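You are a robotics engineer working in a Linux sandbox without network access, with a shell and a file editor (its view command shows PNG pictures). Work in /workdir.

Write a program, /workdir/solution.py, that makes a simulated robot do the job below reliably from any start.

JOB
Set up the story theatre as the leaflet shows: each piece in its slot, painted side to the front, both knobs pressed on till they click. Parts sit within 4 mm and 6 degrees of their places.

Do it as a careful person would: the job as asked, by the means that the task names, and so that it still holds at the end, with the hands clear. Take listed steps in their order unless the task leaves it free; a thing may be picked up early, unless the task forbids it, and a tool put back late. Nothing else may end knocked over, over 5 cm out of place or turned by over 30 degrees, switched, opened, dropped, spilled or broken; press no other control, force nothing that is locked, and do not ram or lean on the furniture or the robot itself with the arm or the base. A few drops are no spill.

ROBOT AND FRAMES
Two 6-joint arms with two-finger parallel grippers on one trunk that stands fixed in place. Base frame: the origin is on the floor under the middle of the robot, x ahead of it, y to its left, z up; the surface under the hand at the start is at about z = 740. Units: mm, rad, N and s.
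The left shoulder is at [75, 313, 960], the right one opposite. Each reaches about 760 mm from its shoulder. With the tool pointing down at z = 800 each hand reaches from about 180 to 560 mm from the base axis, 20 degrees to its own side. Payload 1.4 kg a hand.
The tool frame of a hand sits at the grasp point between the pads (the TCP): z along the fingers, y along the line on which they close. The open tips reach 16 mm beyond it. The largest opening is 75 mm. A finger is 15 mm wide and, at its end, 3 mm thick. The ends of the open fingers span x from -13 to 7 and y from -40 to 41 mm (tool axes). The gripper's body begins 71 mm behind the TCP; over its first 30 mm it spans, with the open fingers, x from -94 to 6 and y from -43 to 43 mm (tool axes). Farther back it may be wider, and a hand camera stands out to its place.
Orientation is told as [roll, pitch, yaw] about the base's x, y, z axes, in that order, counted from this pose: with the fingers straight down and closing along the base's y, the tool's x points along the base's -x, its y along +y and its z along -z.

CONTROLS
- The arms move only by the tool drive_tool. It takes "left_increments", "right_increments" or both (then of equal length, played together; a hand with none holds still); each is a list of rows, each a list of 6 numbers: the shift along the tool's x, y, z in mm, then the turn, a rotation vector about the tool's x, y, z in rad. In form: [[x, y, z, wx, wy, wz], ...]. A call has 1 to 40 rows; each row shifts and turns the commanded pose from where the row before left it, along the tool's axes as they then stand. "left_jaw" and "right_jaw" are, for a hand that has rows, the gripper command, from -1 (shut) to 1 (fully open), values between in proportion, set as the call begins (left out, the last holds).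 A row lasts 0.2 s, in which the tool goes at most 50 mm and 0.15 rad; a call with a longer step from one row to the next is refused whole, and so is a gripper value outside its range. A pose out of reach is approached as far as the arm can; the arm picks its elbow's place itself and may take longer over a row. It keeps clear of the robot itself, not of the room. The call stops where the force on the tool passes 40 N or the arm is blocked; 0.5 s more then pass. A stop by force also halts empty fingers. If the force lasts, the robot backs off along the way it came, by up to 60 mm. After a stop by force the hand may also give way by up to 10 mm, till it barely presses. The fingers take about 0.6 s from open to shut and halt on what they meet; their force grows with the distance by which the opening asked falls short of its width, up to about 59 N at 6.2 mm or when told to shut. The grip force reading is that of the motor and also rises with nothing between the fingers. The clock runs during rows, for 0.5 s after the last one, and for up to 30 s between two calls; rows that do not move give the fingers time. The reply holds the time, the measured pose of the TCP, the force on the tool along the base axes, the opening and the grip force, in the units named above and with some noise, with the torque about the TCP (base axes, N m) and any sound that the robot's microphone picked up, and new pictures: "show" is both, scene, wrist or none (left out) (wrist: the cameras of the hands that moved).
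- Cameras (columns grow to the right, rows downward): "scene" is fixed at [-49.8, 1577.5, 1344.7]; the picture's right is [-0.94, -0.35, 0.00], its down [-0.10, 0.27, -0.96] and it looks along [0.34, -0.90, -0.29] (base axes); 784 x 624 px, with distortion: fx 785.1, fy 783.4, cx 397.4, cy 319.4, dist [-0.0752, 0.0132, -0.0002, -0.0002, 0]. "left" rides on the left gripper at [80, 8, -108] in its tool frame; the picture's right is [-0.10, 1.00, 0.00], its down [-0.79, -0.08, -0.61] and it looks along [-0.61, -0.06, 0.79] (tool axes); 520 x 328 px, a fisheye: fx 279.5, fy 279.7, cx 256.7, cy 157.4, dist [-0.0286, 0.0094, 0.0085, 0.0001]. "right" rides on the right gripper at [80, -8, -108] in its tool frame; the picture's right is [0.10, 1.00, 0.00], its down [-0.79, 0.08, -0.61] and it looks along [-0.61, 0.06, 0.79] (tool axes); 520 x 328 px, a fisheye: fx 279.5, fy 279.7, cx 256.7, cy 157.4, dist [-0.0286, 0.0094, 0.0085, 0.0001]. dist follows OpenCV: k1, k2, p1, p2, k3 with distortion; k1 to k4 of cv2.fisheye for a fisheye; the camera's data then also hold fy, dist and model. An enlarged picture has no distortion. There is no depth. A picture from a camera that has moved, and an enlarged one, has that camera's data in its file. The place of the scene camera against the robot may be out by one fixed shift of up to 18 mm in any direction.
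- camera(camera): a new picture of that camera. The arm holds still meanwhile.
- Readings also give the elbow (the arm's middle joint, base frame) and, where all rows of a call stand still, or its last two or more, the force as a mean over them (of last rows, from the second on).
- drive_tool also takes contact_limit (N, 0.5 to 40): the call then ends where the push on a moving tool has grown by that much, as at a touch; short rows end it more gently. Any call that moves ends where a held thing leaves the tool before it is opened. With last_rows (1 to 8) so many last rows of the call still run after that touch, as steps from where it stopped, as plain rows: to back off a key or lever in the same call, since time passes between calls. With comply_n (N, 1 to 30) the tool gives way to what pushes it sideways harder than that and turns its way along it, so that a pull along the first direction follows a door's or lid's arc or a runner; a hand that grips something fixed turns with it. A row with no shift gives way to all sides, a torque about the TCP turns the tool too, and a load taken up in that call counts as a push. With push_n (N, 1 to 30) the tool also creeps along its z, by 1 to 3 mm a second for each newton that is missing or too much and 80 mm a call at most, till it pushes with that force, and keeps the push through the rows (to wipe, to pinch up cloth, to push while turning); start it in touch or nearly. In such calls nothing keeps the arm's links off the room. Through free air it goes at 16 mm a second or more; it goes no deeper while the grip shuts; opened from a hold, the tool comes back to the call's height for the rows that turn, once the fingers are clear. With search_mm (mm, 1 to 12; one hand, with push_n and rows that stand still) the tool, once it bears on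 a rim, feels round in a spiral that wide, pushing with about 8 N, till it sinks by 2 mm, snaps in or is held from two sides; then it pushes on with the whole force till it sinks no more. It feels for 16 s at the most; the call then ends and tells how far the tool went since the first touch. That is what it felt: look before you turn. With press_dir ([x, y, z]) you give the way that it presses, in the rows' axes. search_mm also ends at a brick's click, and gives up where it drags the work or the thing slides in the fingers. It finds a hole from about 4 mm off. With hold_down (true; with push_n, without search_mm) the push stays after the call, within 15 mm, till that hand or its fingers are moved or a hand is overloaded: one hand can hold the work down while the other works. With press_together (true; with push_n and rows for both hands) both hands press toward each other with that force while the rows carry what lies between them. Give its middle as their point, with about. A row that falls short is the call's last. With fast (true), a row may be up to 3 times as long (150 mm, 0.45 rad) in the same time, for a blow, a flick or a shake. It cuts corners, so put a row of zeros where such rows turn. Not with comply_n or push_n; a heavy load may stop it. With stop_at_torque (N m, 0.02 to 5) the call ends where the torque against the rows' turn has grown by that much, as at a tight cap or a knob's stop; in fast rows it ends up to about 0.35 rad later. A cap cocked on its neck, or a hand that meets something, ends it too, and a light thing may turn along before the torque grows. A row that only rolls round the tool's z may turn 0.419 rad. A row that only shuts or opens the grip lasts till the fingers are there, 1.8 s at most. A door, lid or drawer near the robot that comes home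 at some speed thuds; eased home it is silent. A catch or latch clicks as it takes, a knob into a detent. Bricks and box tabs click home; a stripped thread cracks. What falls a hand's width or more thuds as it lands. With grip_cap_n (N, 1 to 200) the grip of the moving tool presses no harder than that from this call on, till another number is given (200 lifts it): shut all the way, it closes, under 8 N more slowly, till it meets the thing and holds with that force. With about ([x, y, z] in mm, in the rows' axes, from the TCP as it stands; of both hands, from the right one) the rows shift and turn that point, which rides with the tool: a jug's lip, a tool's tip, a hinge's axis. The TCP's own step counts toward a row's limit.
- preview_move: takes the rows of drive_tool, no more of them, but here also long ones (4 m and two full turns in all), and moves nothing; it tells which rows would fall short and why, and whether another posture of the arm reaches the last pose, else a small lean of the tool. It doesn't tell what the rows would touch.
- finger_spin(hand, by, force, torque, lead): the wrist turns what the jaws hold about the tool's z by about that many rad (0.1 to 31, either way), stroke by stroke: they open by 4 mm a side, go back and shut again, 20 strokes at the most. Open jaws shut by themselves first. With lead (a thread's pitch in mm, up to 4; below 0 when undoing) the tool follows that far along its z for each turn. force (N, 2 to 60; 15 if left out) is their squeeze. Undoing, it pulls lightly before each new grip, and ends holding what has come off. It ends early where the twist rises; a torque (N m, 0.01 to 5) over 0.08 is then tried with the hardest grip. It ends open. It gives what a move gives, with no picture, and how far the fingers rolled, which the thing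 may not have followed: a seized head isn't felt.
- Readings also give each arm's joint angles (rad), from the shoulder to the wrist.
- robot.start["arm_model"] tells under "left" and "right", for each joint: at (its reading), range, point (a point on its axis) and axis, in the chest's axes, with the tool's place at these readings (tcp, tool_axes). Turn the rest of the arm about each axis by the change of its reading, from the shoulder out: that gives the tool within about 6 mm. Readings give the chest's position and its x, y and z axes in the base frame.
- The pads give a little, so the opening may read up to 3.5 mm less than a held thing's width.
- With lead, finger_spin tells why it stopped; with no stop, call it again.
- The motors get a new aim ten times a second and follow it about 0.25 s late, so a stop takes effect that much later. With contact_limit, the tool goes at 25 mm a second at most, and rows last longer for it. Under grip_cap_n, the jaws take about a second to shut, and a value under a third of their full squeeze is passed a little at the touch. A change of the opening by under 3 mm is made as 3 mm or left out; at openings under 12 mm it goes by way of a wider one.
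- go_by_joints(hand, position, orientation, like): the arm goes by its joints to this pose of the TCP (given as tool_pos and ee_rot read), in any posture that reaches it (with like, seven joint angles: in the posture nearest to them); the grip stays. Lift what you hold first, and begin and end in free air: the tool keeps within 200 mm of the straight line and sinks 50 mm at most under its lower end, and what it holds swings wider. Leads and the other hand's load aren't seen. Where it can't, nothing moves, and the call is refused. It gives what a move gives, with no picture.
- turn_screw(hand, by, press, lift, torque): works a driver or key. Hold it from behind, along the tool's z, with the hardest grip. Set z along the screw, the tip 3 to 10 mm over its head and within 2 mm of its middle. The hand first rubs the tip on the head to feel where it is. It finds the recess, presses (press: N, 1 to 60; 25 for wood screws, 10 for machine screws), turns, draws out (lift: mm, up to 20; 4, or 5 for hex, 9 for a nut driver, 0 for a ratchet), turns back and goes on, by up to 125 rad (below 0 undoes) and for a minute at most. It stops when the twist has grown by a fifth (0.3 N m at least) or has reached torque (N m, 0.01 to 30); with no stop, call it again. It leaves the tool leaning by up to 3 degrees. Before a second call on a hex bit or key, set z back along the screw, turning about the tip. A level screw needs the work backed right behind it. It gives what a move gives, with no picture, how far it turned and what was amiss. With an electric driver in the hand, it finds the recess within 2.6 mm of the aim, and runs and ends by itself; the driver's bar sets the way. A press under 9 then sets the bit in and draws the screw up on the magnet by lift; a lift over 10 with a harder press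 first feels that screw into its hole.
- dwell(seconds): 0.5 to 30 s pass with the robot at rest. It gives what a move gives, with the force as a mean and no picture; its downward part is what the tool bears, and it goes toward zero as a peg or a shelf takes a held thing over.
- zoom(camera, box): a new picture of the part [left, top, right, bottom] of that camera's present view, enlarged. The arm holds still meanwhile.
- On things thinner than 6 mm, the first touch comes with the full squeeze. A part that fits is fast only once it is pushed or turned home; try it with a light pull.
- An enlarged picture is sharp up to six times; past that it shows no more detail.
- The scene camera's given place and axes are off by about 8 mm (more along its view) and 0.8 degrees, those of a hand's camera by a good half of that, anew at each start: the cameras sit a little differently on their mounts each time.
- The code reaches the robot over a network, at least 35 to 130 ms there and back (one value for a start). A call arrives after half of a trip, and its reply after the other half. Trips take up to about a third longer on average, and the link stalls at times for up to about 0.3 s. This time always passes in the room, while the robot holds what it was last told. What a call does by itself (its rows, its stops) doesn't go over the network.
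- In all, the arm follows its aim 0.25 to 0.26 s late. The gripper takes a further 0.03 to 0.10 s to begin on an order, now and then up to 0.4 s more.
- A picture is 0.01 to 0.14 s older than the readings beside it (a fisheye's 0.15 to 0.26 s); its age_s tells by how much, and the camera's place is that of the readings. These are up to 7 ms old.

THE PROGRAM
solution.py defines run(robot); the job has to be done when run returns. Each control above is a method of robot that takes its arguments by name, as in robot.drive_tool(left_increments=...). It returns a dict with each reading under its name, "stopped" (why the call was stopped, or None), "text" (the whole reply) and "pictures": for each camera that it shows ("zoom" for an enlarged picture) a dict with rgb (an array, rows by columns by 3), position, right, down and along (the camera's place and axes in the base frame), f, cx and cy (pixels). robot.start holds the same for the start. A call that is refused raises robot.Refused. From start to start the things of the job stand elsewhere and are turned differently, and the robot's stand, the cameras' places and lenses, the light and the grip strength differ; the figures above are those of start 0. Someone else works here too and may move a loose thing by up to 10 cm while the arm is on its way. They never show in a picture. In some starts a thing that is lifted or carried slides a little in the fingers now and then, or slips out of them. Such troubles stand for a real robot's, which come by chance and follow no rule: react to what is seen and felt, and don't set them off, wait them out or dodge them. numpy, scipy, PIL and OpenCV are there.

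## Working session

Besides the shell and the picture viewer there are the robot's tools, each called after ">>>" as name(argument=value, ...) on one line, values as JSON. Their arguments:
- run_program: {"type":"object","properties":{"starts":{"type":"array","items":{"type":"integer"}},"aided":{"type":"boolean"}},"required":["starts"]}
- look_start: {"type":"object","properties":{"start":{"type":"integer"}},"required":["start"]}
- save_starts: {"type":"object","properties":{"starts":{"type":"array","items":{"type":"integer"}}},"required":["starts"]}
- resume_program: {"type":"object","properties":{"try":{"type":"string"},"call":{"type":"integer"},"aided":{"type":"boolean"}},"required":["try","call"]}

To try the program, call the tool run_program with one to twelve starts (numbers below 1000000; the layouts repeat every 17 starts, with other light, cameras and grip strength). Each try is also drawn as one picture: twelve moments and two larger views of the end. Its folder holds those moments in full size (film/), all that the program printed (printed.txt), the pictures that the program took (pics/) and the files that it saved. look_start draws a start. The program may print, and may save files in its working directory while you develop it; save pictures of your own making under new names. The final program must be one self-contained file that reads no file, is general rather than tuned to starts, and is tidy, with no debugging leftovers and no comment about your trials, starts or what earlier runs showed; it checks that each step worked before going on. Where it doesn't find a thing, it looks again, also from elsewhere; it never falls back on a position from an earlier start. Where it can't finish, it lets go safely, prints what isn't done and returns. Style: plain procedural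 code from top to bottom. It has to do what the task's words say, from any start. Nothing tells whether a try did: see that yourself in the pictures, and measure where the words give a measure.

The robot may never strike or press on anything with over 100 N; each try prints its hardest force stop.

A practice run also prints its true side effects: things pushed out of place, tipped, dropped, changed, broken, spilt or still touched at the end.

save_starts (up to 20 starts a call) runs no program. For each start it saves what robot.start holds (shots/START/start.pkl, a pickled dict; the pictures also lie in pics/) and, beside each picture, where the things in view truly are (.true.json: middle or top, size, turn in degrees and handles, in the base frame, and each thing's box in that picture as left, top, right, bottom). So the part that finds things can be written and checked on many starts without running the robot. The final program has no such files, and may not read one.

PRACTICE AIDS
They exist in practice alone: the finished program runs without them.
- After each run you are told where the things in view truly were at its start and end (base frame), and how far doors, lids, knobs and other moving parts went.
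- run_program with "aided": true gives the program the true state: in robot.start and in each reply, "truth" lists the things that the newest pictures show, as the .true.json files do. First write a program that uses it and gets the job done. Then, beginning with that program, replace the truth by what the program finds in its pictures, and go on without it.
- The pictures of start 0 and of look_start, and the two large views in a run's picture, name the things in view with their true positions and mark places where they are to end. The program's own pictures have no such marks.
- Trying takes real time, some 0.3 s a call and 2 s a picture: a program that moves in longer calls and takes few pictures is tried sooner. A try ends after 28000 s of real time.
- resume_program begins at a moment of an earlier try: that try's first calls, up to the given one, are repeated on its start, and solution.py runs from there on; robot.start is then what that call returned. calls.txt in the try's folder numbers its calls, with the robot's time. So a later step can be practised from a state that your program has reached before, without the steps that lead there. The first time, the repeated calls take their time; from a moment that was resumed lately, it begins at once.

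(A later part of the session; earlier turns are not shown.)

```bash
cd /workdir && cat src/b_models.py
```

```text
# ---------------------------------------------------------------- shapes of the kit

UPRIGHT = pose(rx=90 * DEG)  # a prism whose outline is drawn in x and z


def rectangle(width, depth, x=0.0, y=0.0):
    return np.array([(-1, -1), (1, -1), (1, 1), (-1, 1)]) * (width / 2, depth / 2) + (x, y)


def box(x0, x1, z0, z1):
    return rectangle(x1 - x0, z1 - z0, (x0 + x1) / 2, (z0 + z1) / 2)


def oval(x, y, a, b=None, sides=24):
    t = np.linspace(0, 2 * np.pi, sides, endpoint=False)
    return np.c_[x + a * np.cos(t), y + (b or a) * np.sin(t)]


def inside(polygon, xy):
    a, b = polygon, np.roll(polygon, -1, 0)
    x, y = xy[:, :1], xy[:, 1:]
    crosses = (a[:, 1] > y) != (b[:, 1] > y)
    at = a[:, 0] + (y - a[:, 1]) * (b[:, 0] - a[:, 0]) / (b[:, 1] - a[:, 1] + 1e-12)
    return (crosses & (x < at)).sum(1) % 2 == 1


def prism(polygon, low, high, T=np.eye(4)):
    polygon = np.array(polygon, float)
    if cv2.contourArea(polygon.astype(np.float32), True) < 0:
        polygon = polygon[::-1]
    corners = np.array([[*polygon.min(0), low], [*polygon.max(0), high]])
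    return dict(polygon=polygon, span=(low, high), T=T, middle=corners.mean(0), half=(corners[1] - corners[0]) / 2)


def block(x0, x1, y0, y1, z0, z1):
    return prism(box(x0, x1, y0, y1), z0, z1)


def edge_samples(a, b, n1, n2, sharp=True, light=(0, 0, 0), pitch=2.0):
    """Rows of (point, direction, both faces' normals, way to the lighter side, sharpness) along a line."""
    a, b = np.array(a, float), np.array(b, float)
    count = max(1, round(norm(b - a) / pitch))
    return [np.r_[a + (b - a) * (i + 0.5) / count, (b - a) / norm(b - a), n1, n2, light, sharp]
            for i in range(count)]


def outward(polygon):
    e = np.roll(polygon, -1, 0) - polygon
    return np.c_[e[:, 1], -e[:, 0], np.zeros(len(e))] / norm(e)[:, None]


def moved_samples(rows, T):
    rows = np.array(rows)
    rows[:, :15] = (rows[:, :15].reshape(-1, 5, 3) @ T[:3, :3].T).reshape(-1, 15)
    rows[:, :3] += T[:3, 3]
    return rows


def prism_samples(solid, pitch=2.0, bottom=True):
    polygon, (low, high) = solid['polygon'], solid['span']
    normals, rows = outward(polygon), []
    for i, (a, b) in enumerate(zip(polygon, np.roll(polygon, -1, 0))):
        rows += edge_samples([*a, high], [*b, high], (0, 0, 1), normals[i], pitch=pitch)
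        if bottom:
            rows += edge_samples([*a, low], [*b, low], (0, 0, -1), normals[i], pitch=pitch)
        rows += edge_samples([*a, low], [*a, high], normals[i - 1], normals[i],
                             normals[i - 1] @ normals[i] < 0.65, pitch=pitch)
    return list(moved_samples(rows, solid['T']))


def rim_samples(polygon, z, pitch=2.0, dark_inside=False):
    """A hole's rim or a painted line in an upward face."""
    rows = []
    for a, b, n in zip(polygon, np.roll(polygon, -1, 0), outward(polygon)):
        rows += edge_samples([*a, z], [*b, z], (0, 0, 1), (0, 0, 1), light=0.1 * n * dark_inside, pitch=pitch)
    return rows


def surface_points(solid, pitch):
    polygon, (low, high) = solid['polygon'], solid['span']
    rim = np.concatenate([np.linspace(a, b, int(norm(b - a) / pitch) + 1, endpoint=False)
                          for a, b in zip(polygon, np.roll(polygon, -1, 0))])
    grid = np.array(list(itertools.product(*(np.arange(a + 1, b, 1.5 * pitch)
                                             for a, b in zip(polygon.min(0), polygon.max(0))))))
    layers = [(rim, z) for z in np.linspace(low, high, int((high - low) / pitch) + 2)]
    layers += [(grid[inside(polygon, grid)], z) for z in (low, high)]
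    return apply(solid['T'], np.concatenate([np.c_[xy, np.full(len(xy), z)] for xy, z in layers]))


def make_model(solids, rows=(), pitch=12):
    """Solids to hide and to avoid, edges to seek in pictures, and points of the surface."""
    points = np.concatenate([surface_points(solid, pitch) for solid in solids])
    keep = np.unique(np.round(points / (0.4 * pitch)), axis=0, return_index=True)[1]
    return dict(solids=solids, edges=np.array(rows).reshape(-1, 16), points=points[keep],
                low=points.min(0), high=points.max(0))


def flat_model(outlines, paint, tab, pitch=1.5):
    """A piece of 8 mm ply: its origin is on top of the tab's middle, its painted side faces -y."""
    solids = [prism(o, -4, 4, UPRIGHT) for o in outlines + [box(-tab / 2, tab / 2, -TAB, 0)]]
    rows = []
    for solid in solids:
        own = np.array(prism_samples(solid, pitch))
        beside = (own[:, :3] + 0.15 * (own[:, 6:9] + own[:, 9:12]))[:, ::2]
        covered = np.any([inside(other['polygon'], beside) for other in solids if other is not solid], 0)
        rows += list(own[~covered])
    for patch in paint:
        rows += list(moved_samples(rim_samples(np.array(patch, float), 4, pitch), UPRIGHT))
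    return make_model(solids, rows)


def curtain_model(side):
    outline = np.array([(-12, 0), (12, 0), (4, 41), (19, 80), (26, 120), (-12, 120)]) * (side, 1)
    return flat_model([outline], [box(-12, 4.3, 38, 44) * (side, 1)], 18, 2)


def backdrop_model():
    corner = oval(0, 0, 12)[:7] + (98, 113)
    outline = np.r_[[(-110, 0), (110, 0)], corner, corner[::-1] * (-1, 1)]
    return flat_model([outline], [oval(51.5, 98, 13), oval(7.5, 88, 14, 5)], 160, 4)


def stage_model():
    slab = prism(rectangle(280, 156), -22, 0)
    rows = prism_samples(slab, 4, bottom=False)
    for x, y, length, _, _ in SLOTS.values():
        rows += rim_samples(rectangle(length + 0.4, 8.4, x, y), 0, 1.5, True)
    for x in (-122, 122):
        rows += rim_samples(rectangle(14.4, 14.4, x, -56), 0, 1.5, True)
    return make_model([slab], rows, 20)


def board_model():
    slab = prism(rectangle(260, 300), -16, 0)
    rows = prism_samples(slab, 4, bottom=False)
    for _, _, length, x, y in SLOTS.values():
        rows += rim_samples(rectangle(length + 0.4, 8.4, x, y), 0, 2.5, True)
    return make_model([slab], rows, 20)


def tray_model():
    walls = [prism(rectangle(*size), 0, 6) for size in ((5, 310, -132.5), (5, 310, 132.5), (270, 5, 0, -152.5), (270, 5, 0, 152.5))]
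    holder = prism(rectangle(120, 40, 35, 70), 0, 14)
    rows = prism_samples(holder, 2)
    for rim in (rectangle(270, 310), rectangle(260, 300)[::-1]):
        for a, b, n in zip(rim, np.roll(rim, -1, 0), outward(rim)):
            rows += edge_samples([*a, 6], [*b, 6], (0, 0, 1), n, False, 0.1 * n, 3)
            rows += edge_samples([*a, 0.1], [*b, 0.1], n, n, True, 0.1 * n, 3)
    pegs = [prism(oval(x, -70, 3.5, sides=8), 0, 7) for x in (-5, 75)]
    return make_model(walls + pegs + [holder, block(-135, 135, -155, 155, -6, 0)], rows, 30)


def pillar_model():
    square = rectangle(22, 22)
    body, tab, peg = prism(square, 0, SHOULDER), prism(rectangle(14, 14), -TAB, 0), prism(oval(0, 0, 4), SHOULDER, PEG_TOP)
    rows = prism_samples(body, 2.3) + prism_samples(tab, 1.3) + prism_samples(peg, 1.3, False)
    for z in (9, 13, SHOULDER - 13, SHOULDER - 9):
        for a, b, n in zip(square, np.roll(square, -1, 0), outward(square)):
            rows += edge_samples([*a, z], [*b, z], n, n)
    return make_model([body, tab, peg], rows)


def arch_model():
    bar = prism(rectangle(270, 22), 0, 16)
    crest = prism(oval(0, 16, 85, 24, 32)[:17], -6, 6, UPRIGHT)
    rows = prism_samples(bar, 3) + [row for row in prism_samples(crest, 3) if row[2] > 16.1]
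    for x in (-122, 122):
        rows += rim_samples(oval(x, 0, 4.5, sides=16), 16, 2, True)
    t = np.arange(10) * np.pi / 5
    star = np.c_[-np.sin(t), np.cos(t)] * np.tile([[1], [0.42]], (5, 1))
    for x, z, size, turn in [(*s, turn) for s in ((0, 26.5, 9), (-26, 24.5, 6), (26, 24.5, 6)) for turn in (0, np.pi)]:
        rows += list(moved_samples(rim_samples(star * size + (x, z), 6), pose(rz=turn) @ UPRIGHT))
    return make_model([bar, crest], rows)


def knob_model():
    profile = np.array([(0, 0), (9, 0), (10.2, 4), (10.3, 11), (8.5, 17), (5, 22), (0, 22)])
    normals, rows, half = outward(profile), [], np.pi / 24
    for t in np.arange(24) * 2 * half:
        for i in range(1, len(profile) - 1):
            (r, z), (r_up, z_up) = profile[i:i + 2]
            below, above = [np.array([n[0], 0, n[1]]) for n in normals[i - 1:i + 1]]
            left, right = pose(rz=t - half)[:3, :3], pose(rz=t + half)[:3, :3]
            mid = pose(rz=t)[:3, :3]
            rows += edge_samples(left @ (r, 0, z), right @ (r, 0, z), mid @ below, mid @ above, False, pitch=1.3)
            if r_up:
                rows += edge_samples(mid @ (r, 0, z), mid @ (r_up, 0, z_up), left @ above, right @ above, False, pitch=1.1)
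    return make_model([prism(oval(0, 0, 8.5, sides=12), 0.5, 16)], rows)


TAB, SHOULDER, PEG_TOP = 12, 125, 150
# x and y on the stage, tab's length, x and y on the scenery board; in the leaflet's order
SLOTS = {'hare': (47, -16, 20, 75, -115), 'duck': (0, -16, 20, 0, -115), 'sheep': (-47, -16, 20, -75, -115),
         'barn': (66, 22, 30, 85, -45), 'gate': (-2, 22, 30, 0, -45), 'tree': (-68, 22, 30, -85, -45),
         'backdrop': (0, 60, 160, 0, 115),
         'left curtain': (-96, -56, 18, -57, 35), 'right curtain': (96, -56, 18, 57, 35)}
FOOT = box(-17, 17, 0, 5)
MODELS = {
    'stage': stage_model(), 'board': board_model(), 'tray': tray_model(), 'arch': arch_model(),
    'hare': flat_model([FOOT, oval(3, 15, 12), oval(-7, 27, 8, 6), oval(-4, 38, 3, 9), oval(15.5, 10, 3.5, 4)],
                       [oval(-4, 39, 1.4, 6, 12), oval(-9, 28, 1.1, sides=6)], 20, 1),
    'duck': flat_model([FOOT, oval(-1, 13, 13, 9), oval(7, 25, 7), [(13, 22.4), (20, 24.7), (13, 27.5)]],
                       [oval(-3, 14, 7, 4), oval(8.6, 27, 1.1, sides=6)], 20, 1),
    'sheep': flat_model([FOOT, box(-9, 10, 4, 14), oval(1, 21, 15, 11), oval(-14.6, 28, 6, 5.5)],
                        [box(-9, -4, 5, 11), box(5, 10, 5, 11)], 20, 1),
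    'barn': flat_model([[(-28, 0), (28, 0), (28, 48), (0, 76), (-28, 48)]],
                       [box(-14, 14, 0, 32), oval(0, 49, 6)], 30),
    'gate': flat_model([box(-22, -16, 0, 48), box(16, 22, 0, 48), box(-22, 22, 0, 40)], [box(-16, 16, 0, 6.7)], 30),
    'tree': flat_model([box(-19, 19, 0, 5), box(-6, 6, 4, 45), oval(0, 68.3, 28, 26.7)],
                       [oval(x, z, 3, sides=10) for x, z in ((-4, 82), (-17, 77), (13, 74), (-15, 62), (4, 56), (18, 59))],
                       30),
    'backdrop': backdrop_model(), 'left curtain': curtain_model(1), 'right curtain': curtain_model(-1),
}
PILLARS, KNOBS = ('left pillar', 'right pillar'), ('left knob', 'right knob')
LOOSE = {'arch': 'blue', **dict.fromkeys(KNOBS, 'yellow')}  # parts that may stand anywhere, and their colours
MODELS.update(dict.fromkeys(PILLARS, pillar_model()), **dict.fromkeys(KNOBS, knob_model()))
```

```bash
cd /workdir && cat src/c_vision.py src/d_arm.py src/e_belief.py
```

```text
# ---------------------------------------------------------------- pictures and edge fitting

def make_view(picture):
    """A picture with its camera's pose and the colour image that edges are sought in."""
    view = dict(picture, robot=[])
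    view['T'] = np.eye(4)
    view['T'][:3] = np.c_[picture['right'], picture['down'], picture['along'], picture['position']]
    view['T'] = twist(untwist(view['T']))
    view['tone'] = cv2.GaussianBlur((picture['rgb'].astype(np.float32) / 160) ** 1.6, (0, 0), 0.6)
    return view


def project(view, X):
    """Pixels of points that are given in the camera's frame."""
    k = view.get('dist')
    if view.get('model') == 'fisheye':
        r = np.hypot(X[..., 0], X[..., 1]) + 1e-9
        t = np.minimum(np.arctan2(r, X[..., 2]), 1.5)
        xy = X[..., :2] * (t * (1 + k[0] * t**2 + k[1] * t**4 + k[2] * t**6 + k[3] * t**8) / r)[..., None]
    else:
        xy = X[..., :2] / np.maximum(X[..., 2:], 1.0)
        if k is not None:
            x, y = xy[..., 0], xy[..., 1]
            r2 = np.minimum(x * x + y * y, 1.5)
            s = 1 + k[0] * r2 + k[1] * r2**2 + k[4] * r2**3
            xy = np.stack([x * s + 2 * k[2] * x * y + k[3] * (r2 + 2 * x * x),
                           y * s + 2 * k[3] * x * y + k[2] * (r2 + 2 * y * y)], -1)
    return xy * (view['f'], view.get('fy', view['f'])) + (view['cx'], view['cy'])


def pixels(view, points):
    return project(view, apply(inv(view['T']), points))


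def in_picture(view, uv, border=3):
    rows, columns = view['rgb'].shape[:2]
    return (uv[..., 0] > border) & (uv[..., 0] < columns - 1 - border) & \
        (uv[..., 1] > border) & (uv[..., 1] < rows - 1 - border)


def sample(image, uv):
    """The image's values at pixels of any shape."""
    flat = uv.reshape(-1, 2).astype(np.float32)
    count = len(flat)
    flat = np.concatenate([flat, np.zeros((256 - count % 256, 2), np.float32)]).reshape(-1, 256, 2)
    values = cv2.remap(image, flat, None, cv2.INTER_LINEAR, borderMode=cv2.BORDER_REPLICATE)
    return values.reshape(-1, *image.shape[2:])[:count].reshape(uv.shape[:-1] + image.shape[2:])


def blocked(solid, eye, points):
    """Which lines from the eye to the points pass through a prism (all in the prism's frame)."""
    polygon = solid['polygon']
    low, high = solid['middle'] - solid['half'], solid['middle'] + solid['half']
    way = points - eye + 1e-9
    t0, t1 = (low - eye) / way, (high - eye) / way
    enter, leave = np.maximum(np.minimum(t0, t1).max(1), 0), np.minimum(np.maximum(t0, t1).min(1), 1)
    hit = enter < leave
    if hit.any():
        way = way[hit, :2]
        p, d = eye[:2] + way * (enter[hit, None] + 1e-7), way * (leave - enter)[hit, None]
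        e = np.roll(polygon, -1, 0) - polygon
        w = polygon[None] - p[:, None]
        det = d[:, :1] * e[:, 1] - d[:, 1:] * e[:, 0] + 1e-12
        s = (w[..., 0] * e[:, 1] - w[..., 1] * e[:, 0]) / det
        u = (w[..., 0] * d[:, 1:] - w[..., 1] * d[:, :1]) / det
        hit[hit] = ((s > 0) & (s < 1) & (u >= 0) & (u <= 1)).any(1) | inside(polygon, p)
    return hit


def hidden(eye, points, scene):
    """Which points are covered by the scene's (model, pose) pairs."""
    out = np.zeros(len(points), bool)
    for model, T in scene:
        for solid in model['solids']:
            back = inv(T @ solid['T'])
            out |= blocked(solid, apply(back, eye), apply(back, points))
    return out


def placed(parts, T):
    return [(model, T @ local) for model, local in parts]


def seen_edges(view, parts, T, scene, most=700):
    """Samples of a rigid group's edges that the camera sees, in the group's frame."""
    rows = np.concatenate([moved_samples(model['edges'], local) for model, local in parts])
    at, along, n1, n2, _ = rows[:, :15].reshape(-1, 5, 3).transpose(1, 0, 2)
    to_eye = apply(inv(T), view['T'][:3, 3]) - at
    to_eye /= norm(to_eye)[:, None]
    a, b = (to_eye * n1).sum(1), (to_eye * n2).sum(1)
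    uv = pixels(view, apply(T, at))
    keep = np.where(rows[:, 15] > 0, np.maximum(a, b) > 0.06, (a > 0) != (b > 0))
    index = np.flatnonzero(keep & (np.abs((to_eye * along).sum(1)) < 0.97) & in_picture(view, uv))
    index = index[np.sort(np.unique(uv[index] // 2 @ (1, 1000), return_index=True)[1])]
    lifted = apply(T, (at + 0.3 * (n1 + n2) + 0.5 * to_eye)[index])
    covers = placed(parts, T) + list(scene) + placed(view['robot'], view['T'])
    index = index[~hidden(view['T'][:3, 3], lifted, covers)]
    return rows[index[np.linspace(0, len(index) - 1, min(most, len(index))).astype(int)]]


def edge_motion(view, T, rows):
    """The samples' pixels, their normals in the picture, and how the pixels move with a twist of T."""
    at = rows[:, :3]
    uv = pixels(view, apply(T, at))
    pull = np.stack([(pixels(view, apply(T, at + 0.05 * axis)) - uv) / 0.05 for axis in np.eye(3)], 2)
    tangent = (pull * rows[:, None, 3:6]).sum(2)
    normal = tangent[:, ::-1] * (1, -1) / (norm(tangent)[:, None] + 1e-9)
    return uv, normal, np.concatenate([pull, np.cross(at[:, None], pull)], 2)


def edge_distances(view):
    """For each of eight directions, every pixel's distance from an edge of about that direction."""
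    if 'distances' not in view:
        smooth = cv2.GaussianBlur(view['rgb'], (0, 0), 1.1)
        gx, gy = cv2.Sobel(smooth, cv2.CV_32F, 1, 0), cv2.Sobel(smooth, cv2.CV_32F, 0, 1)
        angle = np.arctan2(2 * (gx * gy).sum(2), (gx * gx - gy * gy).sum(2)) / 2
        edge = cv2.Canny(smooth, 20, 36, L2gradient=True) > 0
        near = [edge & (np.abs(wrap(2 * (angle - k * np.pi / 8))) < 0.75) for k in range(8)]
        view['distances'] = np.array([cv2.distanceTransform(np.uint8(~m), cv2.DIST_L2, 3) for m in near])
    return view['distances']


def rough_fit(views, parts, T, covariance, scene):
    """Try many poses within the covariance, and close in on those whose edges lie nearest to the pictures'."""
    random = np.random.default_rng(0)
    sets = [(view, seen_edges(view, parts, T, scene, 200)) for view in views]
    sets = [(view, rows) for view, rows in sets if len(rows)]
    start, hold = T, np.linalg.inv(covariance)
    for _ in range(7 if sets else 0):
        steps = random.standard_normal((1500, 6)) @ np.linalg.cholesky(covariance).T * 1.2
        motions = [edge_motion(view, T, rows) for view, rows in sets]
        moves = [np.float32(J) @ np.float32(steps.T) for _, _, J in motions]
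        size = max(move.std() for move in moves)
        if size < 0.8:
            break
        scores = []
        for (view, _), (uv, normal, _), move in zip(sets, motions, moves):
            distances = edge_distances(view)
            k = np.round(np.arctan2(normal[:, 1], normal[:, 0]) * 8 / np.pi).astype(int) % 8
            u = np.clip(uv[:, :1] + move[:, 0] + 0.5, 0, distances.shape[2] - 1).astype(int)
            v = np.clip(uv[:, 1:] + move[:, 1] + 0.5, 0, distances.shape[1] - 1).astype(int)
            scores.append(1 / (1 + (distances[k[:, None], v, u] / max(1.5, 0.3 * size)) ** 2))
        away = steps + untwist(inv(start) @ T)
        score = np.concatenate(scores).mean(0) - 0.002 * ((away @ hold) * away).sum(1)
        best = steps[np.argsort(-score)[:30]]
        T, covariance = T @ twist(best[:10].mean(0)), np.cov(best.T) + 0.03 * covariance
    return T


def match_edges(view, uv, normal, side, reach):
    """For each sample the offset (pixels) of the picture's likeliest edge along the normal, and a weight."""
    offsets = np.arange(-2 * math.ceil(reach) - 4, 2 * math.ceil(reach) + 5) / 2
    line = uv[:, None] + offsets[:, None] * normal[:, None]
    tone = sum(sample(view['tone'], line + s * normal[:, None, ::-1] * (1, -1)) for s in (-1.2, 0, 1.2)) / 3
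    step = tone[:, 4:] - tone[:, :-4]
    strength = 100 * norm(step) / np.sqrt(tone.mean((1, 2))[:, None] + 0.05)
    strength[(step[..., 2] * side[:, None] < -1e-6) | ~in_picture(view, line[:, 2:-2], 1)] = 0
    offsets, before, here, after = offsets[3:-3], strength[:, :-2], strength[:, 1:-1], strength[:, 2:]
    peak = (here >= before) & (here > after) & (here > 5)
    rows, best = np.arange(len(uv)), (peak * here / (here + 25) * np.exp(-(offsets / reach) ** 2)).argmax(1)
    before, here, after = before[rows, best], here[rows, best], after[rows, best]
    fine = 0.25 * (after - before) / np.maximum(2 * here - before - after, 1e-3)
    return offsets[best] + np.clip(fine, -0.3, 0.3), peak[rows, best] * here / (here + 15)


def fit(views, parts, start, covariance, scene=(), search=None):
    """Move a rigid group of (model, pose in the group) till its edges lie on those of the pictures.

    The covariance tells how far it may be from the start, along and about its own axes.
    Gives the pose, the share of the edges that were met, and the new covariance."""
    hold, sets = np.linalg.inv(covariance), []
    T = rough_fit(views, parts, start, covariance if search is None else np.linalg.inv(hold + np.linalg.inv(search)), scene)
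    for round_, reach in enumerate((4, 3, 2, 1.5, 1.5)):
        if round_ in (0, 3):
            sets = [(view, seen_edges(view, parts, T, scene)) for view in views]
            sets = [(view, rows) for view, rows in sets if len(rows)]
        if sum(len(rows) for _, rows in sets) < 15:
            return start, 0.0, covariance
        matches = []
        for view, rows in sets:
            uv, normal, J = edge_motion(view, T, rows)
            J = (J * normal[:, :, None]).sum(1)
            offset, weight = match_edges(view, uv, normal, (J[:, :3] * rows[:, 12:15]).sum(1), reach)
            matches.append((J, offset, weight, np.full(len(J), min(1, 100 / len(J)))))
        J, offset, weight, worth = map(np.concatenate, zip(*matches))
        away, step = untwist(inv(start) @ T), np.zeros(6)
        for scale in (0.7 * reach, 0.45 * reach, 0.35 * reach, 0.35 * reach):
            w = worth * weight / (1 + ((offset - J @ step) / scale) ** 2) ** 2 / (0.5 * reach) ** 2
            H = J.T @ (J * w[:, None]) + hold
            step = np.linalg.solve(H, J.T @ (w * offset) - hold @ away)
        T = T @ twist(step)
    return T, float(np.mean((np.abs(offset - J @ step) < 1) & (weight > 0.3))), np.linalg.inv(H)


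def slack(*spreads):
    """A covariance from three spreads in mm and three in degrees."""
    return np.diag((np.array(spreads) * (1, 1, 1, DEG, DEG, DEG)) ** 2)


# ---------------------------------------------------------------- the arms

SIDE = {'left': 1, 'right': -1}
OTHER = {'left': 'right', 'right': 'left'}
DOWN = pose(ry=np.pi)  # fingers straight down, closing along y
UPPER_ARM, FOREARM, FOREARM_BEND = 264.0, math.hypot(245, 60), math.atan2(245, 60)
# joints: azimuth, shoulder, elbow, wrist pitch, wrist swing, roll
LOWEST = np.array([-2.5, -1.536, 0.30, -1.536, -1.536, -2.059])
HIGHEST = np.array([2.5, 2.059, 3.054, 1.536, 1.536, 2.059])


def link_poses(hand, q):
    """Shoulder, elbow, wrist pitch joint, wrist centre and tool."""
    shoulder = pose(60, 300 * SIDE[hand], 960, rz=q[0]) @ pose(20, ry=q[1])
    elbow = shoulder @ pose(z=UPPER_ARM, ry=q[2] - np.pi / 2)
    pitch = elbow @ pose(245, 0, 60, ry=q[3] - np.pi / 2)
    wrist = pitch @ pose(z=-74, rx=q[4])
    return shoulder, elbow, pitch, wrist, wrist @ pose(rz=q[5]) @ pose(-44, 0, -166.3, ry=np.pi)


def forward(hand, q):
    return link_poses(hand, q)[-1]


def inverse(hand, T):
    """The joints for a tool pose, and how far inside the arm's limits that is (rad, below 0: outside)."""
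    wrist = apply(T, (-44, 0, -166.3)) - (60, 300 * SIDE[hand], 960)
    azimuth = math.atan2(wrist[1], wrist[0])
    own = pose(rz=-azimuth) @ T
    pitch, swing = math.atan2(-own[2, 2], own[0, 2]), math.asin(np.clip(own[1, 2], -1, 1))
    pitch = wrap(pitch - np.pi / 2) + np.pi / 2
    roll = yaw_of(pose(rx=swing, ry=pitch - np.pi / 2).T @ own @ DOWN)
    out, up = math.hypot(wrist[0], wrist[1]) - 20 - 74 * math.cos(pitch), wrist[2] + 74 * math.sin(pitch)
    span = math.hypot(out, up)
    bend = math.acos(np.clip((span**2 - UPPER_ARM**2 - FOREARM**2) / (2 * UPPER_ARM * FOREARM), -1, 1))
    shoulder = math.atan2(out, up) - math.atan2(FOREARM * math.sin(bend), UPPER_ARM + FOREARM * math.cos(bend))
    elbow = bend + np.pi / 2 - FOREARM_BEND
    q = np.array([azimuth, shoulder, elbow, pitch + np.pi / 2 - shoulder - elbow, swing, roll])
    return q, min((q - LOWEST).min(), (HIGHEST - q).min(), (UPPER_ARM + FOREARM - span) / 100)


def finger_model(side):
    """One finger, its inner face at y = 0; its edges are the outline that the hand's own camera sees."""
    solids = [prism(outline, *sorted((-side * inner, -side * outer)), UPRIGHT) for outline, inner, outer in (
        ([(7, 16), (-7, 16), (-25, -4), (7, -4)], 0, 6.5), ([(7, -4), (-25, -4), (-47, -30), (7, -30)], 1, 16),
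        ([(7, -30), (-47, -30), (-94, -70), (7, -70)], 2, 28))]
    line = np.array([(6.5, 24.1, -50), (6.5, 15.7, -30), (6.5, 7.3, -9), (6.5, 5.2, 4), (6.5, 2.9, 16), (6.5, 0, 16),
                     (-7.2, 0, 15.8), (-43.7, 1.85, -27)]) * (1, side, 1)
    rows = [row for a, b in zip(line, line[1:]) for row in edge_samples(a, b, (5, 0, -3), (5, 0, -3), pitch=1.5)]
    return make_model(solids, rows, 10)


FINGERS = {side: finger_model(side) for side in (1, -1)}
PALM = make_model([block(-94, 8, -46, 46, -101, -62), block(-78, -10, -34, 34, -200, -101)], pitch=22)
CAMERA = make_model([block(64, 98, -24, 24, -128, -92), block(-10, 64, -14, 14, -135, -105)], pitch=18)
LINKS = [make_model([block(*sizes)], pitch=45) for sizes in (
    (-45, 45, -45, 45, -40, 300), (-40, 285, -40, 40, -40, 100), (-40, 80, -40, 40, -110, 40))]


def finger_parts(T, gap):
    return [(FINGERS[side], T @ pose(y=side * gap / 2)) for side in (1, -1)]


def arm_parts(hand, q, gap):
    """The arm as (model, pose) pairs, the camera first."""
    *links, _, T = link_poses(hand, q)
    return [(CAMERA, T), (PALM, T)] + finger_parts(T, gap) + list(zip(LINKS, links))


def read_gap(hand):
    return STATE['reply'][hand + '_finger_gap']


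def read_tool(hand):
    reply = STATE['reply']
    return pose(*reply[hand + '_tool_pos'], *reply[hand + '_ee_rot']) @ DOWN


def read_joints(hand):
    a, s = STATE['reply'][hand + '_joint angles'], SIDE[hand]
    return np.array([-s * a[0], a[1], a[3], a[4], s * (a[5] - np.pi / 2), s * a[6]])


# ---------------------------------------------------------------- what is believed about the arms and the things

CARRIERS = {'stage': 762, 'board': 756, 'tray': 746}  # the heights of their frames
PLAY = 0.25 * DEG  # the part of a joint's error that changes with the posture
UNKNOWNS = {**{(hand, kind): spread for hand in SIDE for kind, spread in (
    ('joints', [2.5 * DEG] * 6), ('play', [PLAY] * 6), ('camera', [4] * 3 + [0.3 * DEG] * 3))},
    **{name: [30, 30, 0.1] for name in CARRIERS}}
AT = {key: slice(end - len(spread), end)
      for (key, spread), end in zip(UNKNOWNS.items(), np.cumsum([len(s) for s in UNKNOWNS.values()]))}


def start_belief(robot):
    """A Kalman filter over the unknowns; 'on' holds what each other thing rides on, and its pose there."""
    spreads = np.concatenate(list(UNKNOWNS.values()))
    STATE.update(robot=robot, reply=robot.start, x=np.zeros(len(spreads)), P=np.diag(spreads**2), on={}, found=set(),
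                 heard='', troubles=0)
    STATE['lens'] = {hand: make_view(robot.start['pictures'][hand]) for hand in SIDE}
    for hand, lens in STATE['lens'].items():
        lens['seat'] = inv(read_tool(hand)) @ lens['T']


def call(control, **arguments):
    """Use a control that moves or waits; the more an arm has moved, the less is known of its play."""
    before = {hand: read_joints(hand) for hand in SIDE}
    STATE['reply'] = getattr(STATE['robot'], control)(**arguments)
    STATE['heard'] += str(STATE['reply'].get('heard', ''))
    for hand in SIDE:
        at, kept = AT[hand, 'play'], math.exp(-np.abs(read_joints(hand) - before[hand]).sum() / 1.5 - 0.002)
        STATE['x'][at] *= kept
        STATE['P'][at] *= kept
        STATE['P'][:, at] *= kept
        STATE['P'][at, at] += np.eye(6) * PLAY**2 * (1 - kept**2)
    return STATE['reply']


def disturb(name, mm):
    """A carrier may have been moved by about so much."""
    STATE['P'][AT[name], AT[name]] += np.diag([mm, mm, min(mm / 150, 0.1)]) ** 2


def joint_errors(hand, x=None):
    x = STATE['x'] if x is None else x
    return x[AT[hand, 'joints']] + x[AT[hand, 'play']]


def correction(hand, q, x=None):
    """What turns a pose that is read at these joints into the true one."""
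    return forward(hand, q + joint_errors(hand, x)) @ inv(forward(hand, q))


def true_joints(hand):
    return read_joints(hand) + joint_errors(hand)


def camera_pose(view, x=None):
    x = STATE['x'] if x is None else x
    return correction(view['hand'], view['joints'], x) @ view['read'] @ twist(x[AT[view['hand'], 'camera']])


def where(name, x=None):
    """The believed pose of a hand's tool or of a thing."""
    x = STATE['x'] if x is None else x
    if name == 'table':
        return np.eye(4)
    if name in SIDE:
        return correction(name, read_joints(name), x) @ read_tool(name)
    if name in CARRIERS:
        return pose(*x[AT[name]][:2], CARRIERS[name], rz=x[AT[name]][2])
    parent, local = STATE['on'][name]
    return where(parent, x) @ local


def put(name, parent, T):
    STATE['on'][name] = (parent, inv(where(parent)) @ T)


def riders(parent):
    return [name for name, (other, _) in STATE['on'].items() if other == parent]


def group(name, without=()):
    """A thing and what rides on it, as (model, pose in the thing's frame)."""
    own = [] if name in SIDE else [(MODELS[name], np.eye(4))]
    return own + [(MODELS[other], STATE['on'][other][1]) for other in riders(name) if other not in without]


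def things(without=()):
    names = sorted(STATE['found']) + list(STATE['on'])
    return [(MODELS[name], where(name)) for name in names if name not in without]


def robot_parts(hand):
    return arm_parts(hand, true_joints(hand), read_gap(hand))


def hand_view(hand, picture):
    view = make_view(picture)
    return refresh(dict(view, hand=hand, read=view['T'], joints=read_joints(hand)))


def refresh(view):
    """Bring the view's camera pose, and the robot's parts that may hide things in it, up to date."""
    view['T'] = camera_pose(view)
    view['robot'] = placed(robot_parts(view['hand'])[1:4] + robot_parts(OTHER[view['hand']]), inv(view['T']))
    return view


def look(hand, points=None):
    """A picture from a hand's camera; with points, an enlarged one round them."""
    if points is None:
        return hand_view(hand, STATE['robot'].camera(camera=hand)['pictures'][hand])
    lens = STATE['lens'][hand]
    uv = pixels(dict(lens, T=where(hand) @ lens['seat'] @ twist(STATE['x'][AT[hand, 'camera']])), points)
    half = np.clip(np.ptp(uv, axis=0).max() / 2 + 10, 60, 150)
    middle = np.clip((uv.min(0) + uv.max(0)) / 2, half, np.array(lens['rgb'].shape[1::-1]) - half)
    window = [int(v) for v in np.r_[middle - half, middle + half]]
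    return hand_view(hand, STATE['robot'].zoom(camera=hand, box=window)['pictures']['zoom'])


def trial_fit(view, name, parts, scene, x, P, search=None):
    """Fit a carrier or the fingers in a view; gives the share of edges met and the filter's state after that."""
    def relative(state):
        return inv(camera_pose(view, state)) @ where(name, state)

    seen = relative(x)
    J = np.stack([untwist(inv(seen) @ relative(x + step)) / 1e-5 for step in np.eye(len(x)) * 1e-5], 1)
    before = J @ P @ J.T + slack(0.05, 0.05, 0.05, 0.01, 0.01, 0.01)
    view['T'] = camera_pose(view, x)
    T, share, after = fit([view], parts, view['T'] @ seen, before, scene, search)
    gain = P @ J.T @ np.linalg.inv(before)
    for _ in range(3):
        x = x + gain @ untwist(inv(relative(x)) @ inv(view['T']) @ T)
    return share, x, P - gain @ (before - after) @ gain.T


def sight(view, name, without=(), above=-100):
    """Improve the belief from a carrier's edges above this height; tells whether it was seen about where it should be."""
    fixed = [other for other in riders(name) if other not in without and (name == 'stage' or other not in LOOSE)]
    parts = [(dict(model, edges=model['edges'][model['edges'][:, 2] + T[2, 3] > above]), T)
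             for model, T in group(name, set(riders(name)) - set(fixed))]
    scene = things([name] + fixed)
    share, x, P = trial_fit(view, name, parts, scene, STATE['x'], STATE['P'])
    for at, spread in ((AT[view['hand'], 'play'], [3 * PLAY] * 6), (AT[name], [10, 10, 3 * DEG])):
        if 0 < share < 0.72:
            wider = STATE['P'].copy()
            wider[at, at] += np.diag(spread) ** 2
            other = trial_fit(view, name, parts, scene, STATE['x'], wider)
            note('wider', view, name, len(spread), share, other[0], (other[1] - x)[AT[name]])
            if other[0] > max(share + 0.08, 0.62):
                share, x, P = other
    note('sight', view, name, share)
    if share > 0.5:
        STATE.update(x=x, P=P)
    refresh(view)
    return share > 0.5


def sight_fingers(view):
    """The open fingers tell how the camera sits on the hand."""
    hand = view['hand']
    dark = np.repeat(np.clip(view['rgb'].max(2), 70, 120)[..., None], 3, 2)
    outline = make_view(dict(view, rgb=dark))
    share, x, P = trial_fit(outline, hand, [(dict(m, solids=[]), T) for m, T in finger_parts(np.eye(4), read_gap(hand))],
                            [], STATE['x'], STATE['P'])
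    note('fingers', view, hand, share)
    if share > 0.6:
        STATE.update(x=x, P=P)
    refresh(view)
    return share > 0.6


def sight_thing(views, name, covariance, least=0.5):
    """Improve the pose of a piece from these views; tells whether it was seen about where it should be."""
    T, share, after = fit([refresh(view) for view in views], group(name), where(name), covariance, things([name]))
    note('thing', name, share, de(where(name), T))
    if share > least:
        put(name, STATE['on'][name][0], T)
    return share > least
```

```bash
cd /workdir && cat src/f_motion.py src/g_find.py
```

```text
# ---------------------------------------------------------------- moving

TABLE = 740
LEVERS = np.array([500, 450, 350, 280, 220, 130])  # about how far the hand sweeps for a rad of each joint
ROOM = make_model([block(150, 1000, -900, 900, 700, TABLE), block(-150, 135, -420, 420, 800, 895),
                   block(-150, 10, -80, 80, 895, 1700), block(700, 900, -900, 900, TABLE, 1100)], pitch=500)


class Trouble(Exception):
    """A step did not work: what went wrong, and then any carriers that have to be sought again."""


def boxes_of(parts):
    """The solids' bounding boxes, stacked for clearance()."""
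    solids = [(inv(T @ solid['T'] @ pose(*solid['middle'])), solid['half']) for model, T in parts
              for solid in model['solids']]
    return np.float32([T[:3] for T, _ in solids]), np.float32([half for _, half in solids])


def points_of(parts):
    return np.concatenate([apply(T, model['points']) for model, T in parts])


def clearance(points, boxes):
    """The least distance of the points from the boxes; below 0 where they reach into one."""
    frames, halves = boxes
    beyond = np.abs(frames[:, :, :3] @ np.float32(points.T) + frames[:, :, 3:]) - halves[:, :, None]
    deepest = beyond.max(1)
    return deepest.min() if deepest.min() < 0 else np.sqrt((np.maximum(beyond, 0) ** 2).sum(1).min())


def obstacles(hand, without=()):
    return boxes_of(things(riders(hand) + list(without)) + robot_parts(OTHER[hand]) + [(ROOM, np.eye(4))])


def arm_points(hand, q, gap=None, load=()):
    """Surface points of the arm beyond the elbow, and of what it holds."""
    parts = arm_parts(hand, q, read_gap(hand) if gap is None else gap)
    return points_of(parts[:4] + parts[5:] + [(model, parts[0][1] @ local) for model, local in load])


def posture(hand, T):
    """The true joints for a true tool pose, and how far inside the limits that is."""
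    q, margin = inverse(hand, T)
    read = q - joint_errors(hand)
    return q, min(margin, (read - LOWEST).min(), (HIGHEST - read).min())


def to_read(hand, T):
    """What the arm reads when its tool is truly at T."""
    return inv(correction(hand, inverse(hand, T)[0] - joint_errors(hand))) @ T


def drive(hand, path, rest=4, jaw=None, **options):
    """Go through these poses (as the arm reads them) and stand still for some rows."""
    poses = [read_tool(hand)] + list(path)
    rows = [untwist(inv(a) @ b).tolist() for a, b in zip(poses, poses[1:])] + [[0.0] * 6] * rest
    if jaw is not None:
        options[hand + '_jaw'] = float(np.clip(jaw / 37.5 - 1, -1, 1))
    for first in range(0, len(rows), 40):
        reply = call('drive_tool', **{hand + '_increments': rows[first:first + 40]}, **options)
        if reply['stopped']:
            break
    return reply


def line_to(hand, T, step):
    """Poses, as the arm reads them, along the straight way to the true pose T."""
    start, end = read_tool(hand), to_read(hand, T)
    distance, angle = gap_between(start, end)
    count = int(max(distance, angle * 300) / step) + 1
    return [blend(start, end, i / count) for i in range(1, count + 1)]


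def slide(hand, T, step=12, **options):
    return drive(hand, line_to(hand, T, step), **options)


def settle(hand, T, within=1.0, tries=4):
    """Take up what the soft joints have left of a move."""
    for _ in range(tries):
        distance, angle = gap_between(where(hand), T)
        if max(distance, angle * 100) < within:
            break
        slide(hand, T)


def set_jaw(hand, opening, **options):
    return drive(hand, [], 4, opening, **options)


def shortest_way(start, goal, scatter, room_at, weights, margin):
    """Waypoints to the goal over scattered points, with room to spare on the way; None if none are found.

    The weights turn a point's numbers into mm. Near a cramped start or goal less room will do."""
    ends = [(end, 0.8 * min(room_at(end), 25) - 0.5) for end in (start, goal)]

    def free(point):
        return room_at(point) > min([margin] + [room + 0.1 * norm((point - end) * weights) for end, room in ends])

    def passable(a, b):
        count = int(norm((b - a) * weights) / 15) + 2
        return all(free(a + (b - a) * (i + 0.5) / count) for i in np.random.default_rng(0).permutation(count))

    nodes, checked = [start, goal], {}
    for effort in range(5):
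        nodes += [point for point in scatter(effort) if free(point)] if effort else []
        cost = norm((np.array(nodes)[:, None] - nodes) * weights) + 60
        for _ in range(150):
            for pair in (pair for pair, good in checked.items() if not good):
                cost[pair] = cost[pair[::-1]] = np.inf
            before, chain = dijkstra(cost, indices=1, return_predecessors=True)[1], [0]
            while chain[-1] != 1 and before[chain[-1]] >= 0:
                chain.append(before[chain[-1]])
            if chain[-1] != 1:
                break
            for pair in zip(chain, chain[1:]):
                if pair not in checked:
                    checked[pair] = passable(nodes[pair[0]], nodes[pair[1]])
                if not checked[pair]:
                    break
            else:
                return [nodes[i] for i in chain[1:]]
    return None


def route(hand, goal):
    """Joint waypoints that keep the arm and its load clear of everything."""
    start, boxes, load, random = true_joints(hand), obstacles(hand), group(hand), np.random.default_rng(0)

    def scatter(effort):
        lifted = [posture(hand, shifted(forward(hand, q), random.normal(0, 0.2 * up, 3) + (0, 0, up)))[0]
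                  for q in (start, goal) for up in range(20, 200, 15)]
        between = start + (goal - start) * random.uniform(-0.1, 1.1, (100, 1)) - (0, 0.2, 0, 0, 0, 0)
        postures = lifted + list(between + random.normal(0, 0.1 * effort, (100, 6)))
        return [q for q in postures if (q - LOWEST).min() > 0.08 and (HIGHEST - q).min() > 0.08 and
                np.allclose(inverse(hand, forward(hand, q))[0], q, atol=0.01)]

    return shortest_way(start, goal, scatter, lambda q: clearance(arm_points(hand, q, load=load), boxes), LEVERS, 18)


def park(hand):
    travel(hand, pose(270, 400 * SIDE[hand], 1010) @ DOWN, 30)


def make_room(hand, poses, room=25):
    """Park the other arm if it is in the way of this one at any of these tool poses."""
    other = boxes_of(robot_parts(OTHER[hand]))
    if min(clearance(arm_points(hand, posture(hand, T)[0], load=group(hand)), other) for T in poses) < room:
        park(OTHER[hand])


def travel(hand, T, within=3.0, jaw=None):
    """Bring the tool to a true pose through free air."""
    goal, margin = posture(hand, T)
    way = route(hand, goal) if margin > 0 else None
    if way is None:
        raise Trouble(f'the {hand} hand has no clear way')
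    for q in way:
        a, b = read_joints(hand), q - joint_errors(hand)
        fine = [forward(hand, a + (b - a) * share) for share in np.linspace(0, 1, 21)]
        count = int(max(max(d / 28, turn / 0.09) for d, turn in map(gap_between, fine, fine[1:])) * 20) + 1
        reply = drive(hand, [forward(hand, a + (b - a) * i / count) for i in range(1, count + 1)], jaw=jaw)
        if reply['stopped']:
            raise Trouble(f'the {hand} arm was stopped on its way', *sorted(STATE['found']))
        settle(hand, forward(hand, q), within if q is way[-1] else 10, 2)


def press(hand, force, moves=(), rest=4, **options):
    """Push straight down with this force, while the tool goes through poses given in its present frame."""
    down = (where(hand)[:3, :3].T @ (0, 0, -1)).tolist()
    return drive(hand, [read_tool(hand) @ T for T in moves], rest, push_n=force, press_dir=down, **options)


# ---------------------------------------------------------------- finding things

COLOURS = {'table': (0.05, 0.14), 'wall': (-0.03, -0.02), 'green': (-0.22, -0.52), 'wood': (0.22, -0.42),
           'cream': (0.06, -0.18), 'blue': (-0.55, 0.55), 'yellow': (0.22, -1.5), 'red': (1.3, -0.3),
           'leaf': (-0.5, -1.2), 'sky': (-0.22, 0.1)}  # log(red / green), log(blue / green)
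CELL, CORNER = 4, np.array([100, -760])  # the plan of the table: mm a cell, and its first cell


def colour_classes(view):
    """Each pixel's nearest colour, as its place in COLOURS; -1 where it is too dark to tell."""
    if 'classes' not in view:
        rgb = cv2.GaussianBlur(view['rgb'].astype(np.float32), (0, 0), 0.8) + 8
        chroma = np.log(rgb[..., ::2] / rgb[..., 1:2])
        classes = norm(chroma[:, :, None] - np.float32(list(COLOURS.values()))).argmin(2)
        view['classes'] = np.where((rgb.max(2) < 85) & (norm(chroma) < 0.45), -1, classes)
    return view['classes']


def plan_of(view, height):
    """The colours that the view shows on a level plane, as a mask for each."""
    cells = CORNER + CELL * np.stack(np.meshgrid(np.arange(180), np.arange(380)), 2)
    uv = pixels(view, np.dstack([cells, np.full(cells.shape[:2], height)]))
    seen = in_picture(view, uv)
    u, v = np.int32(uv * seen[..., None] + 0.5).transpose(2, 0, 1)
    classes = np.where(seen, colour_classes(view)[v, u], -1)
    return {colour: np.float32(classes == i) for i, colour in enumerate(COLOURS)}


def likely_places(view, colour, height, size, count=2):
    """Poses where a rectangle of this colour, with another colour round it, fits the view best."""
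    plan = plan_of(view, height)
    evidence = 2 * plan[colour] - sum(plan.values())
    reach = int(norm(size) / 2 / CELL) + 6
    offsets = CELL * np.stack(np.meshgrid(*[np.arange(-reach, reach + 1)] * 2), 2)
    turns, scores = np.arange(0, np.pi, 5 * DEG), []
    for turn in turns:
        beyond = (np.abs(offsets @ pose(rz=turn)[:2, :2]) - np.array(size) / 2).max(2)
        body, ring = np.float32(beyond < 0), np.float32((beyond > 4) & (beyond < 20))
        scores.append(cv2.filter2D(0.6 * evidence + 0.4 * plan[colour], -1, body / body.sum(), borderType=0) +
                      cv2.filter2D(0.5 * plan['table'] - plan[colour], -1, ring / ring.sum(), borderType=0))
    scores, places = np.array(scores), []
    for _ in range(count):
        k, row, column = np.unravel_index(scores.argmax(), scores.shape)
        if scores[k, row, column] > 0.35:
            places.append(pose(*(CORNER + CELL * np.array([column, row])), height, rz=turns[k]))
        scores[:, max(row - 10, 0):row + 11, max(column - 10, 0):column + 11] = -1
    return places


def find_carrier(view, name):
    """Seek the stage, the board or the tray anywhere in this view."""
    model, at, trials = MODELS[name], AT[name], []
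    colour = {'stage': 'green', 'board': 'wood', 'tray': 'cream'}[name]
    for T in likely_places(view, colour, CARRIERS[name], (model['high'] - model['low'])[:2], 1):
        for turn in np.arange(0, 2 * np.pi, np.pi if name == 'stage' else np.pi / 2):
            x, P = STATE['x'].copy(), STATE['P'].copy()
            x[at] = *T[:2, 3], yaw_of(T) + turn
            P[at], P[:, at] = 0, 0
            P[at, at] = np.diag([500, 500, 2.0]) ** 2
            trials.append(trial_fit(view, name, group(name), [], x, P, slack(8, 8, 8, 2.5, 2.5, 3)))
    share, x, P = max(trials, key=lambda trial: trial[0], default=(0, None, None))
    note('find', view, name, [round(t[0], 2) for t in trials])
    if share > 0.55:
        STATE.update(x=x, P=P)
        STATE['found'].add(name)
    refresh(view)
    return share > 0.55


def visible(view, points, scene):
    """Which points the view's camera has in sight."""
    eye = view['T'][:3, 3]
    nearer = points + 2 * (eye - points) / norm(eye - points)[:, None]
    return in_picture(view, pixels(view, points), 8) & ~hidden(eye, nearer, scene)


def viewpoint(hand, points, distance, toward=(0, 0, 1), keep_off=(), seed=0):
    """A tool pose from which this hand's camera sees the points, if it can be from that side and distance."""
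    random, middle, now = np.random.default_rng(seed), points.mean(0), true_joints(hand)
    lens, toward, poses, options = STATE['lens'][hand], np.array(toward) / norm(toward), [where(hand)], []
    for way in toward + random.normal(0, 0.6, (2500, 3)):
        sight_line = pose(rx=random.uniform(-0.25, 0.25), ry=-random.uniform(0.17, 0.42))
        T = pose(ry=math.atan2(norm(way[:2]), way[2]), rz=math.atan2(way[1], way[0])) @ \
            pose(z=distance * random.uniform(0.95, 1.5) ** 2, rz=random.uniform(-np.pi, np.pi)) @ DOWN @ sight_line.T
        poses.append(shifted(T @ pose(*-lens['seat'][:3, 3]), middle))
    for T in poses:
        q, margin = posture(hand, T)
        way = apply(T, lens['seat'][:3, 3]) - middle
        aside = 1 - (T[:3, :3] @ lens['seat'][:3, 2]) @ -way / norm(way)
        if margin > 0.1 and way[2] > 0.25 * norm(way) and abs(T[1, 3]) < 600:
            options.append((way @ toward / norm(way) - 0.7 * abs(math.log(norm(way) / distance)) - aside -
                            0.06 * norm(q - now) + 0.08 * (T is poses[0]), q, T))
    boxes = boxes_of(things(riders(hand)) + robot_parts(OTHER[hand]) + list(keep_off) + [(ROOM, np.eye(4))])
    scene, best = things() + robot_parts(OTHER[hand]), []
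    for score, q, T in sorted(options, key=lambda option: -option[0]):
        if len(best) < 25 and clearance(arm_points(hand, q, load=group(hand)), boxes) > 35:
            seen = visible(dict(lens, T=T @ lens['seat']), points, scene + arm_parts(hand, q, read_gap(hand))[1:4])
            best.append((score + 1.5 * seen.mean(), T))
    if not best:
        raise Trouble(f'no place for the {hand} camera')
    return max(best, key=lambda option: option[0])[1]


def lookouts(hand):
    """Tool poses high over the table that differ in every joint."""
    s = SIDE[hand]
    return [pose(x, s * y, 1010, s * roll * DEG, -tilt * DEG, s * yaw * DEG) @ DOWN for x, y, roll, tilt, yaw in (
        (300, 330, 0, 15, 0), (330, 170, 0, 10, -50), (340, 260, -15, 0, 55), (290, 400, 0, 3, -10),
        (380, 120, -10, 20, -20), (390, 420, 0, 20, 10))]


def find_table_edge(view):
    """The line x = a + b y along the table's near edge, if this view shows enough of it."""
    plan = plan_of(view, TABLE)
    table = cv2.erode(plan['table'], np.ones((3, 3), np.uint8))
    rows = np.flatnonzero(table.any(1))
    first = table[rows].argmax(1)
    y, x = CORNER[1] + CELL * rows, CORNER[0] + CELL * (first - 2)
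    keep = (np.abs(y) < 400) & (x < 420) & (plan['wood'][rows, np.maximum(first - 5, 0)] > 0)
    if keep.sum() > 40:
        slope, offset = theilslopes(x[keep], y[keep], method='joint')[:2]
        STATE['edge'] = offset, slope


def inside_table(points):
    """How far the points lie behind the table's near edge."""
    return points[..., 0] - STATE['edge'][0] - STATE['edge'][1] * points[..., 1]


def support_at(xy):
    """The carrier or the table under a point, and the height of its top."""
    for name in STATE['found']:
        if (np.abs(apply(inv(where(name)), (*xy, 0))[:2]) < MODELS[name]['high'][:2]).all():
            return name, CARRIERS[name]
    return 'table', TABLE


def loose_fit(view, name, guess, spread):
    """Fit the arch or a knob, standing near a guess; gives how well its edges and its colour are met, and the pose."""
    guess = pose(*guess[:2, 3], support_at(guess[:2, 3])[1], rz=yaw_of(guess))
    T, share, _ = fit([view], group(name), guess, slack(*spread, 0.7, 0.3, 0.3, 3), things([name]))
    model = MODELS[name]
    body = apply(T, 0.85 * model['points'] + 0.15 * (model['low'] + model['high']) / 2)
    seen = visible(view, body, things([name]) + placed(view['robot'], view['T']))
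    u, v = np.int32(pixels(view, body[seen]) + 0.5).T
    coloured = np.sum(colour_classes(view)[v, u] == list(COLOURS).index(LOOSE[name])) / max(seen.sum(), 0.6 * len(body))
    note('loose', view, name, share, coloured, seen.mean(), T[:3, 3])
    return share * min(coloured / 0.4, 1), T


def find_loose(view, name):
    """Seek the arch or a knob where it was, then anywhere in this view."""
    refresh(view)
    found = [loose_fit(view, name, where(name), (3, 3))] if name in STATE['on'] else []
    if not found or found[0][0] < 0.8:
        mask = cv2.morphologyEx(np.uint8(plan_of(view, 760)[LOOSE[name]]), cv2.MORPH_CLOSE, np.ones((3, 3), np.uint8))
        count, labels = cv2.connectedComponents(mask)
        for label in range(1, count):
            cells = np.float32(CORNER + CELL * np.argwhere(labels == label)[:, ::-1])
            middle, size, turn = cv2.minAreaRect(cells)
            if (150 < max(size) < 330 and min(size) < 90) if name == 'arch' else (8 < min(size) and max(size) < 50):
                guess = pose(*middle, rz=(turn + 90 * (size[1] > size[0])) * DEG)
                found.append(loose_fit(view, name, guess, (8 + max(270 - max(size), 0) / 2 * (name == 'arch'), 8)))
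    others = [where(other) for other in KNOBS if other != name and other in STATE['on']]
    found = [(share, T) for share, T in found if share > 0.6 and all(gap_between(T, other)[0] > 15 for other in others)]
    if found:
        T = max(found, key=lambda option: option[0])[1]
        put(name, support_at(T[:2, 3])[0], T)
    return bool(found)


def sight_carriers(view):
    return [name for name in sorted(STATE['found']) if sight(view, name)]


def search_views(near):
    """Pictures of the table round a point, if one is given, and then of all of it."""
    hands = sorted(SIDE, key=lambda hand: (bool(riders(hand)), near is not None and near[1] * SIDE[hand] < 0))
    places = [] if near is None else [(hands[0], 0), (hands[0], 1), (hands[1], 2)]
    for hand, index in places + [(hand, index) for index in (3, 7, 6, 8, 4, 5) for hand in hands]:
        try:
            if index < 3:
                around = np.c_[oval(*near[:2], 110, sides=12), np.full(12, TABLE + 25)]
                T = viewpoint(hand, around, 330, (-0.3, 0.5 * index * SIDE[hand], 1), seed=index)
            else:
                T = lookouts(hand)[index - 3]
            make_room(hand, [T])
            travel(hand, T, 30)
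        except Trouble:
            continue
        yield look(hand)


def seek(name, near=None):
    """Look from one place after another till the thing is found."""
    for view in search_views(where(name)[:2, 3] if name in STATE['found'] else near):
        for carrier in sorted(STATE['found'] - {name}):
            sight(view, carrier)
        if (name in STATE['found'] and sight(view, name) or find_carrier(view, name)) if name in CARRIERS else find_loose(view, name):
            return
    raise Trouble(f'the {name} is nowhere to be seen')


def survey():
    """Find everything, and learn the arms' errors by seeing the carriers from several postures."""
    for name, (_, _, _, x, y) in SLOTS.items():
        STATE['on'][name] = ('board', pose(x, y))
    STATE['on'].update(zip(PILLARS, [('tray', pose(x, 70, 14)) for x in (-5, 75)]))
    for hand in SIDE:
        sight_fingers(look(hand))
    for hand, own in (('left', 'board'), ('right', 'tray')):
        for index, T in enumerate(lookouts(hand)[:4]):
            make_room(hand, [T])
            travel(hand, T, 30)
            view = look(hand)
            for name in (own, 'stage'):
                if name not in STATE['found'] or not sight(view, name):
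                    find_carrier(view, name)
            if index and own in STATE['found']:
                find_table_edge(view)
            for name in LOOSE if 'tray' in STATE['found'] else ():
                find_loose(view, name)
    for name in (*CARRIERS, *LOOSE):
        if name not in STATE['found'] and name not in STATE['on']:
            seek(name, apply(where('tray'), (0, -40, 0)) if name in LOOSE else None)
    STATE.setdefault('edge', (points_of(things())[:, 0].min() - 10, 0))
    note(STATE['edge'], {n: dg(untwist(where(n)))[[0, 1, 5]].round() for n in (*CARRIERS, 'arch', *KNOBS)})
```

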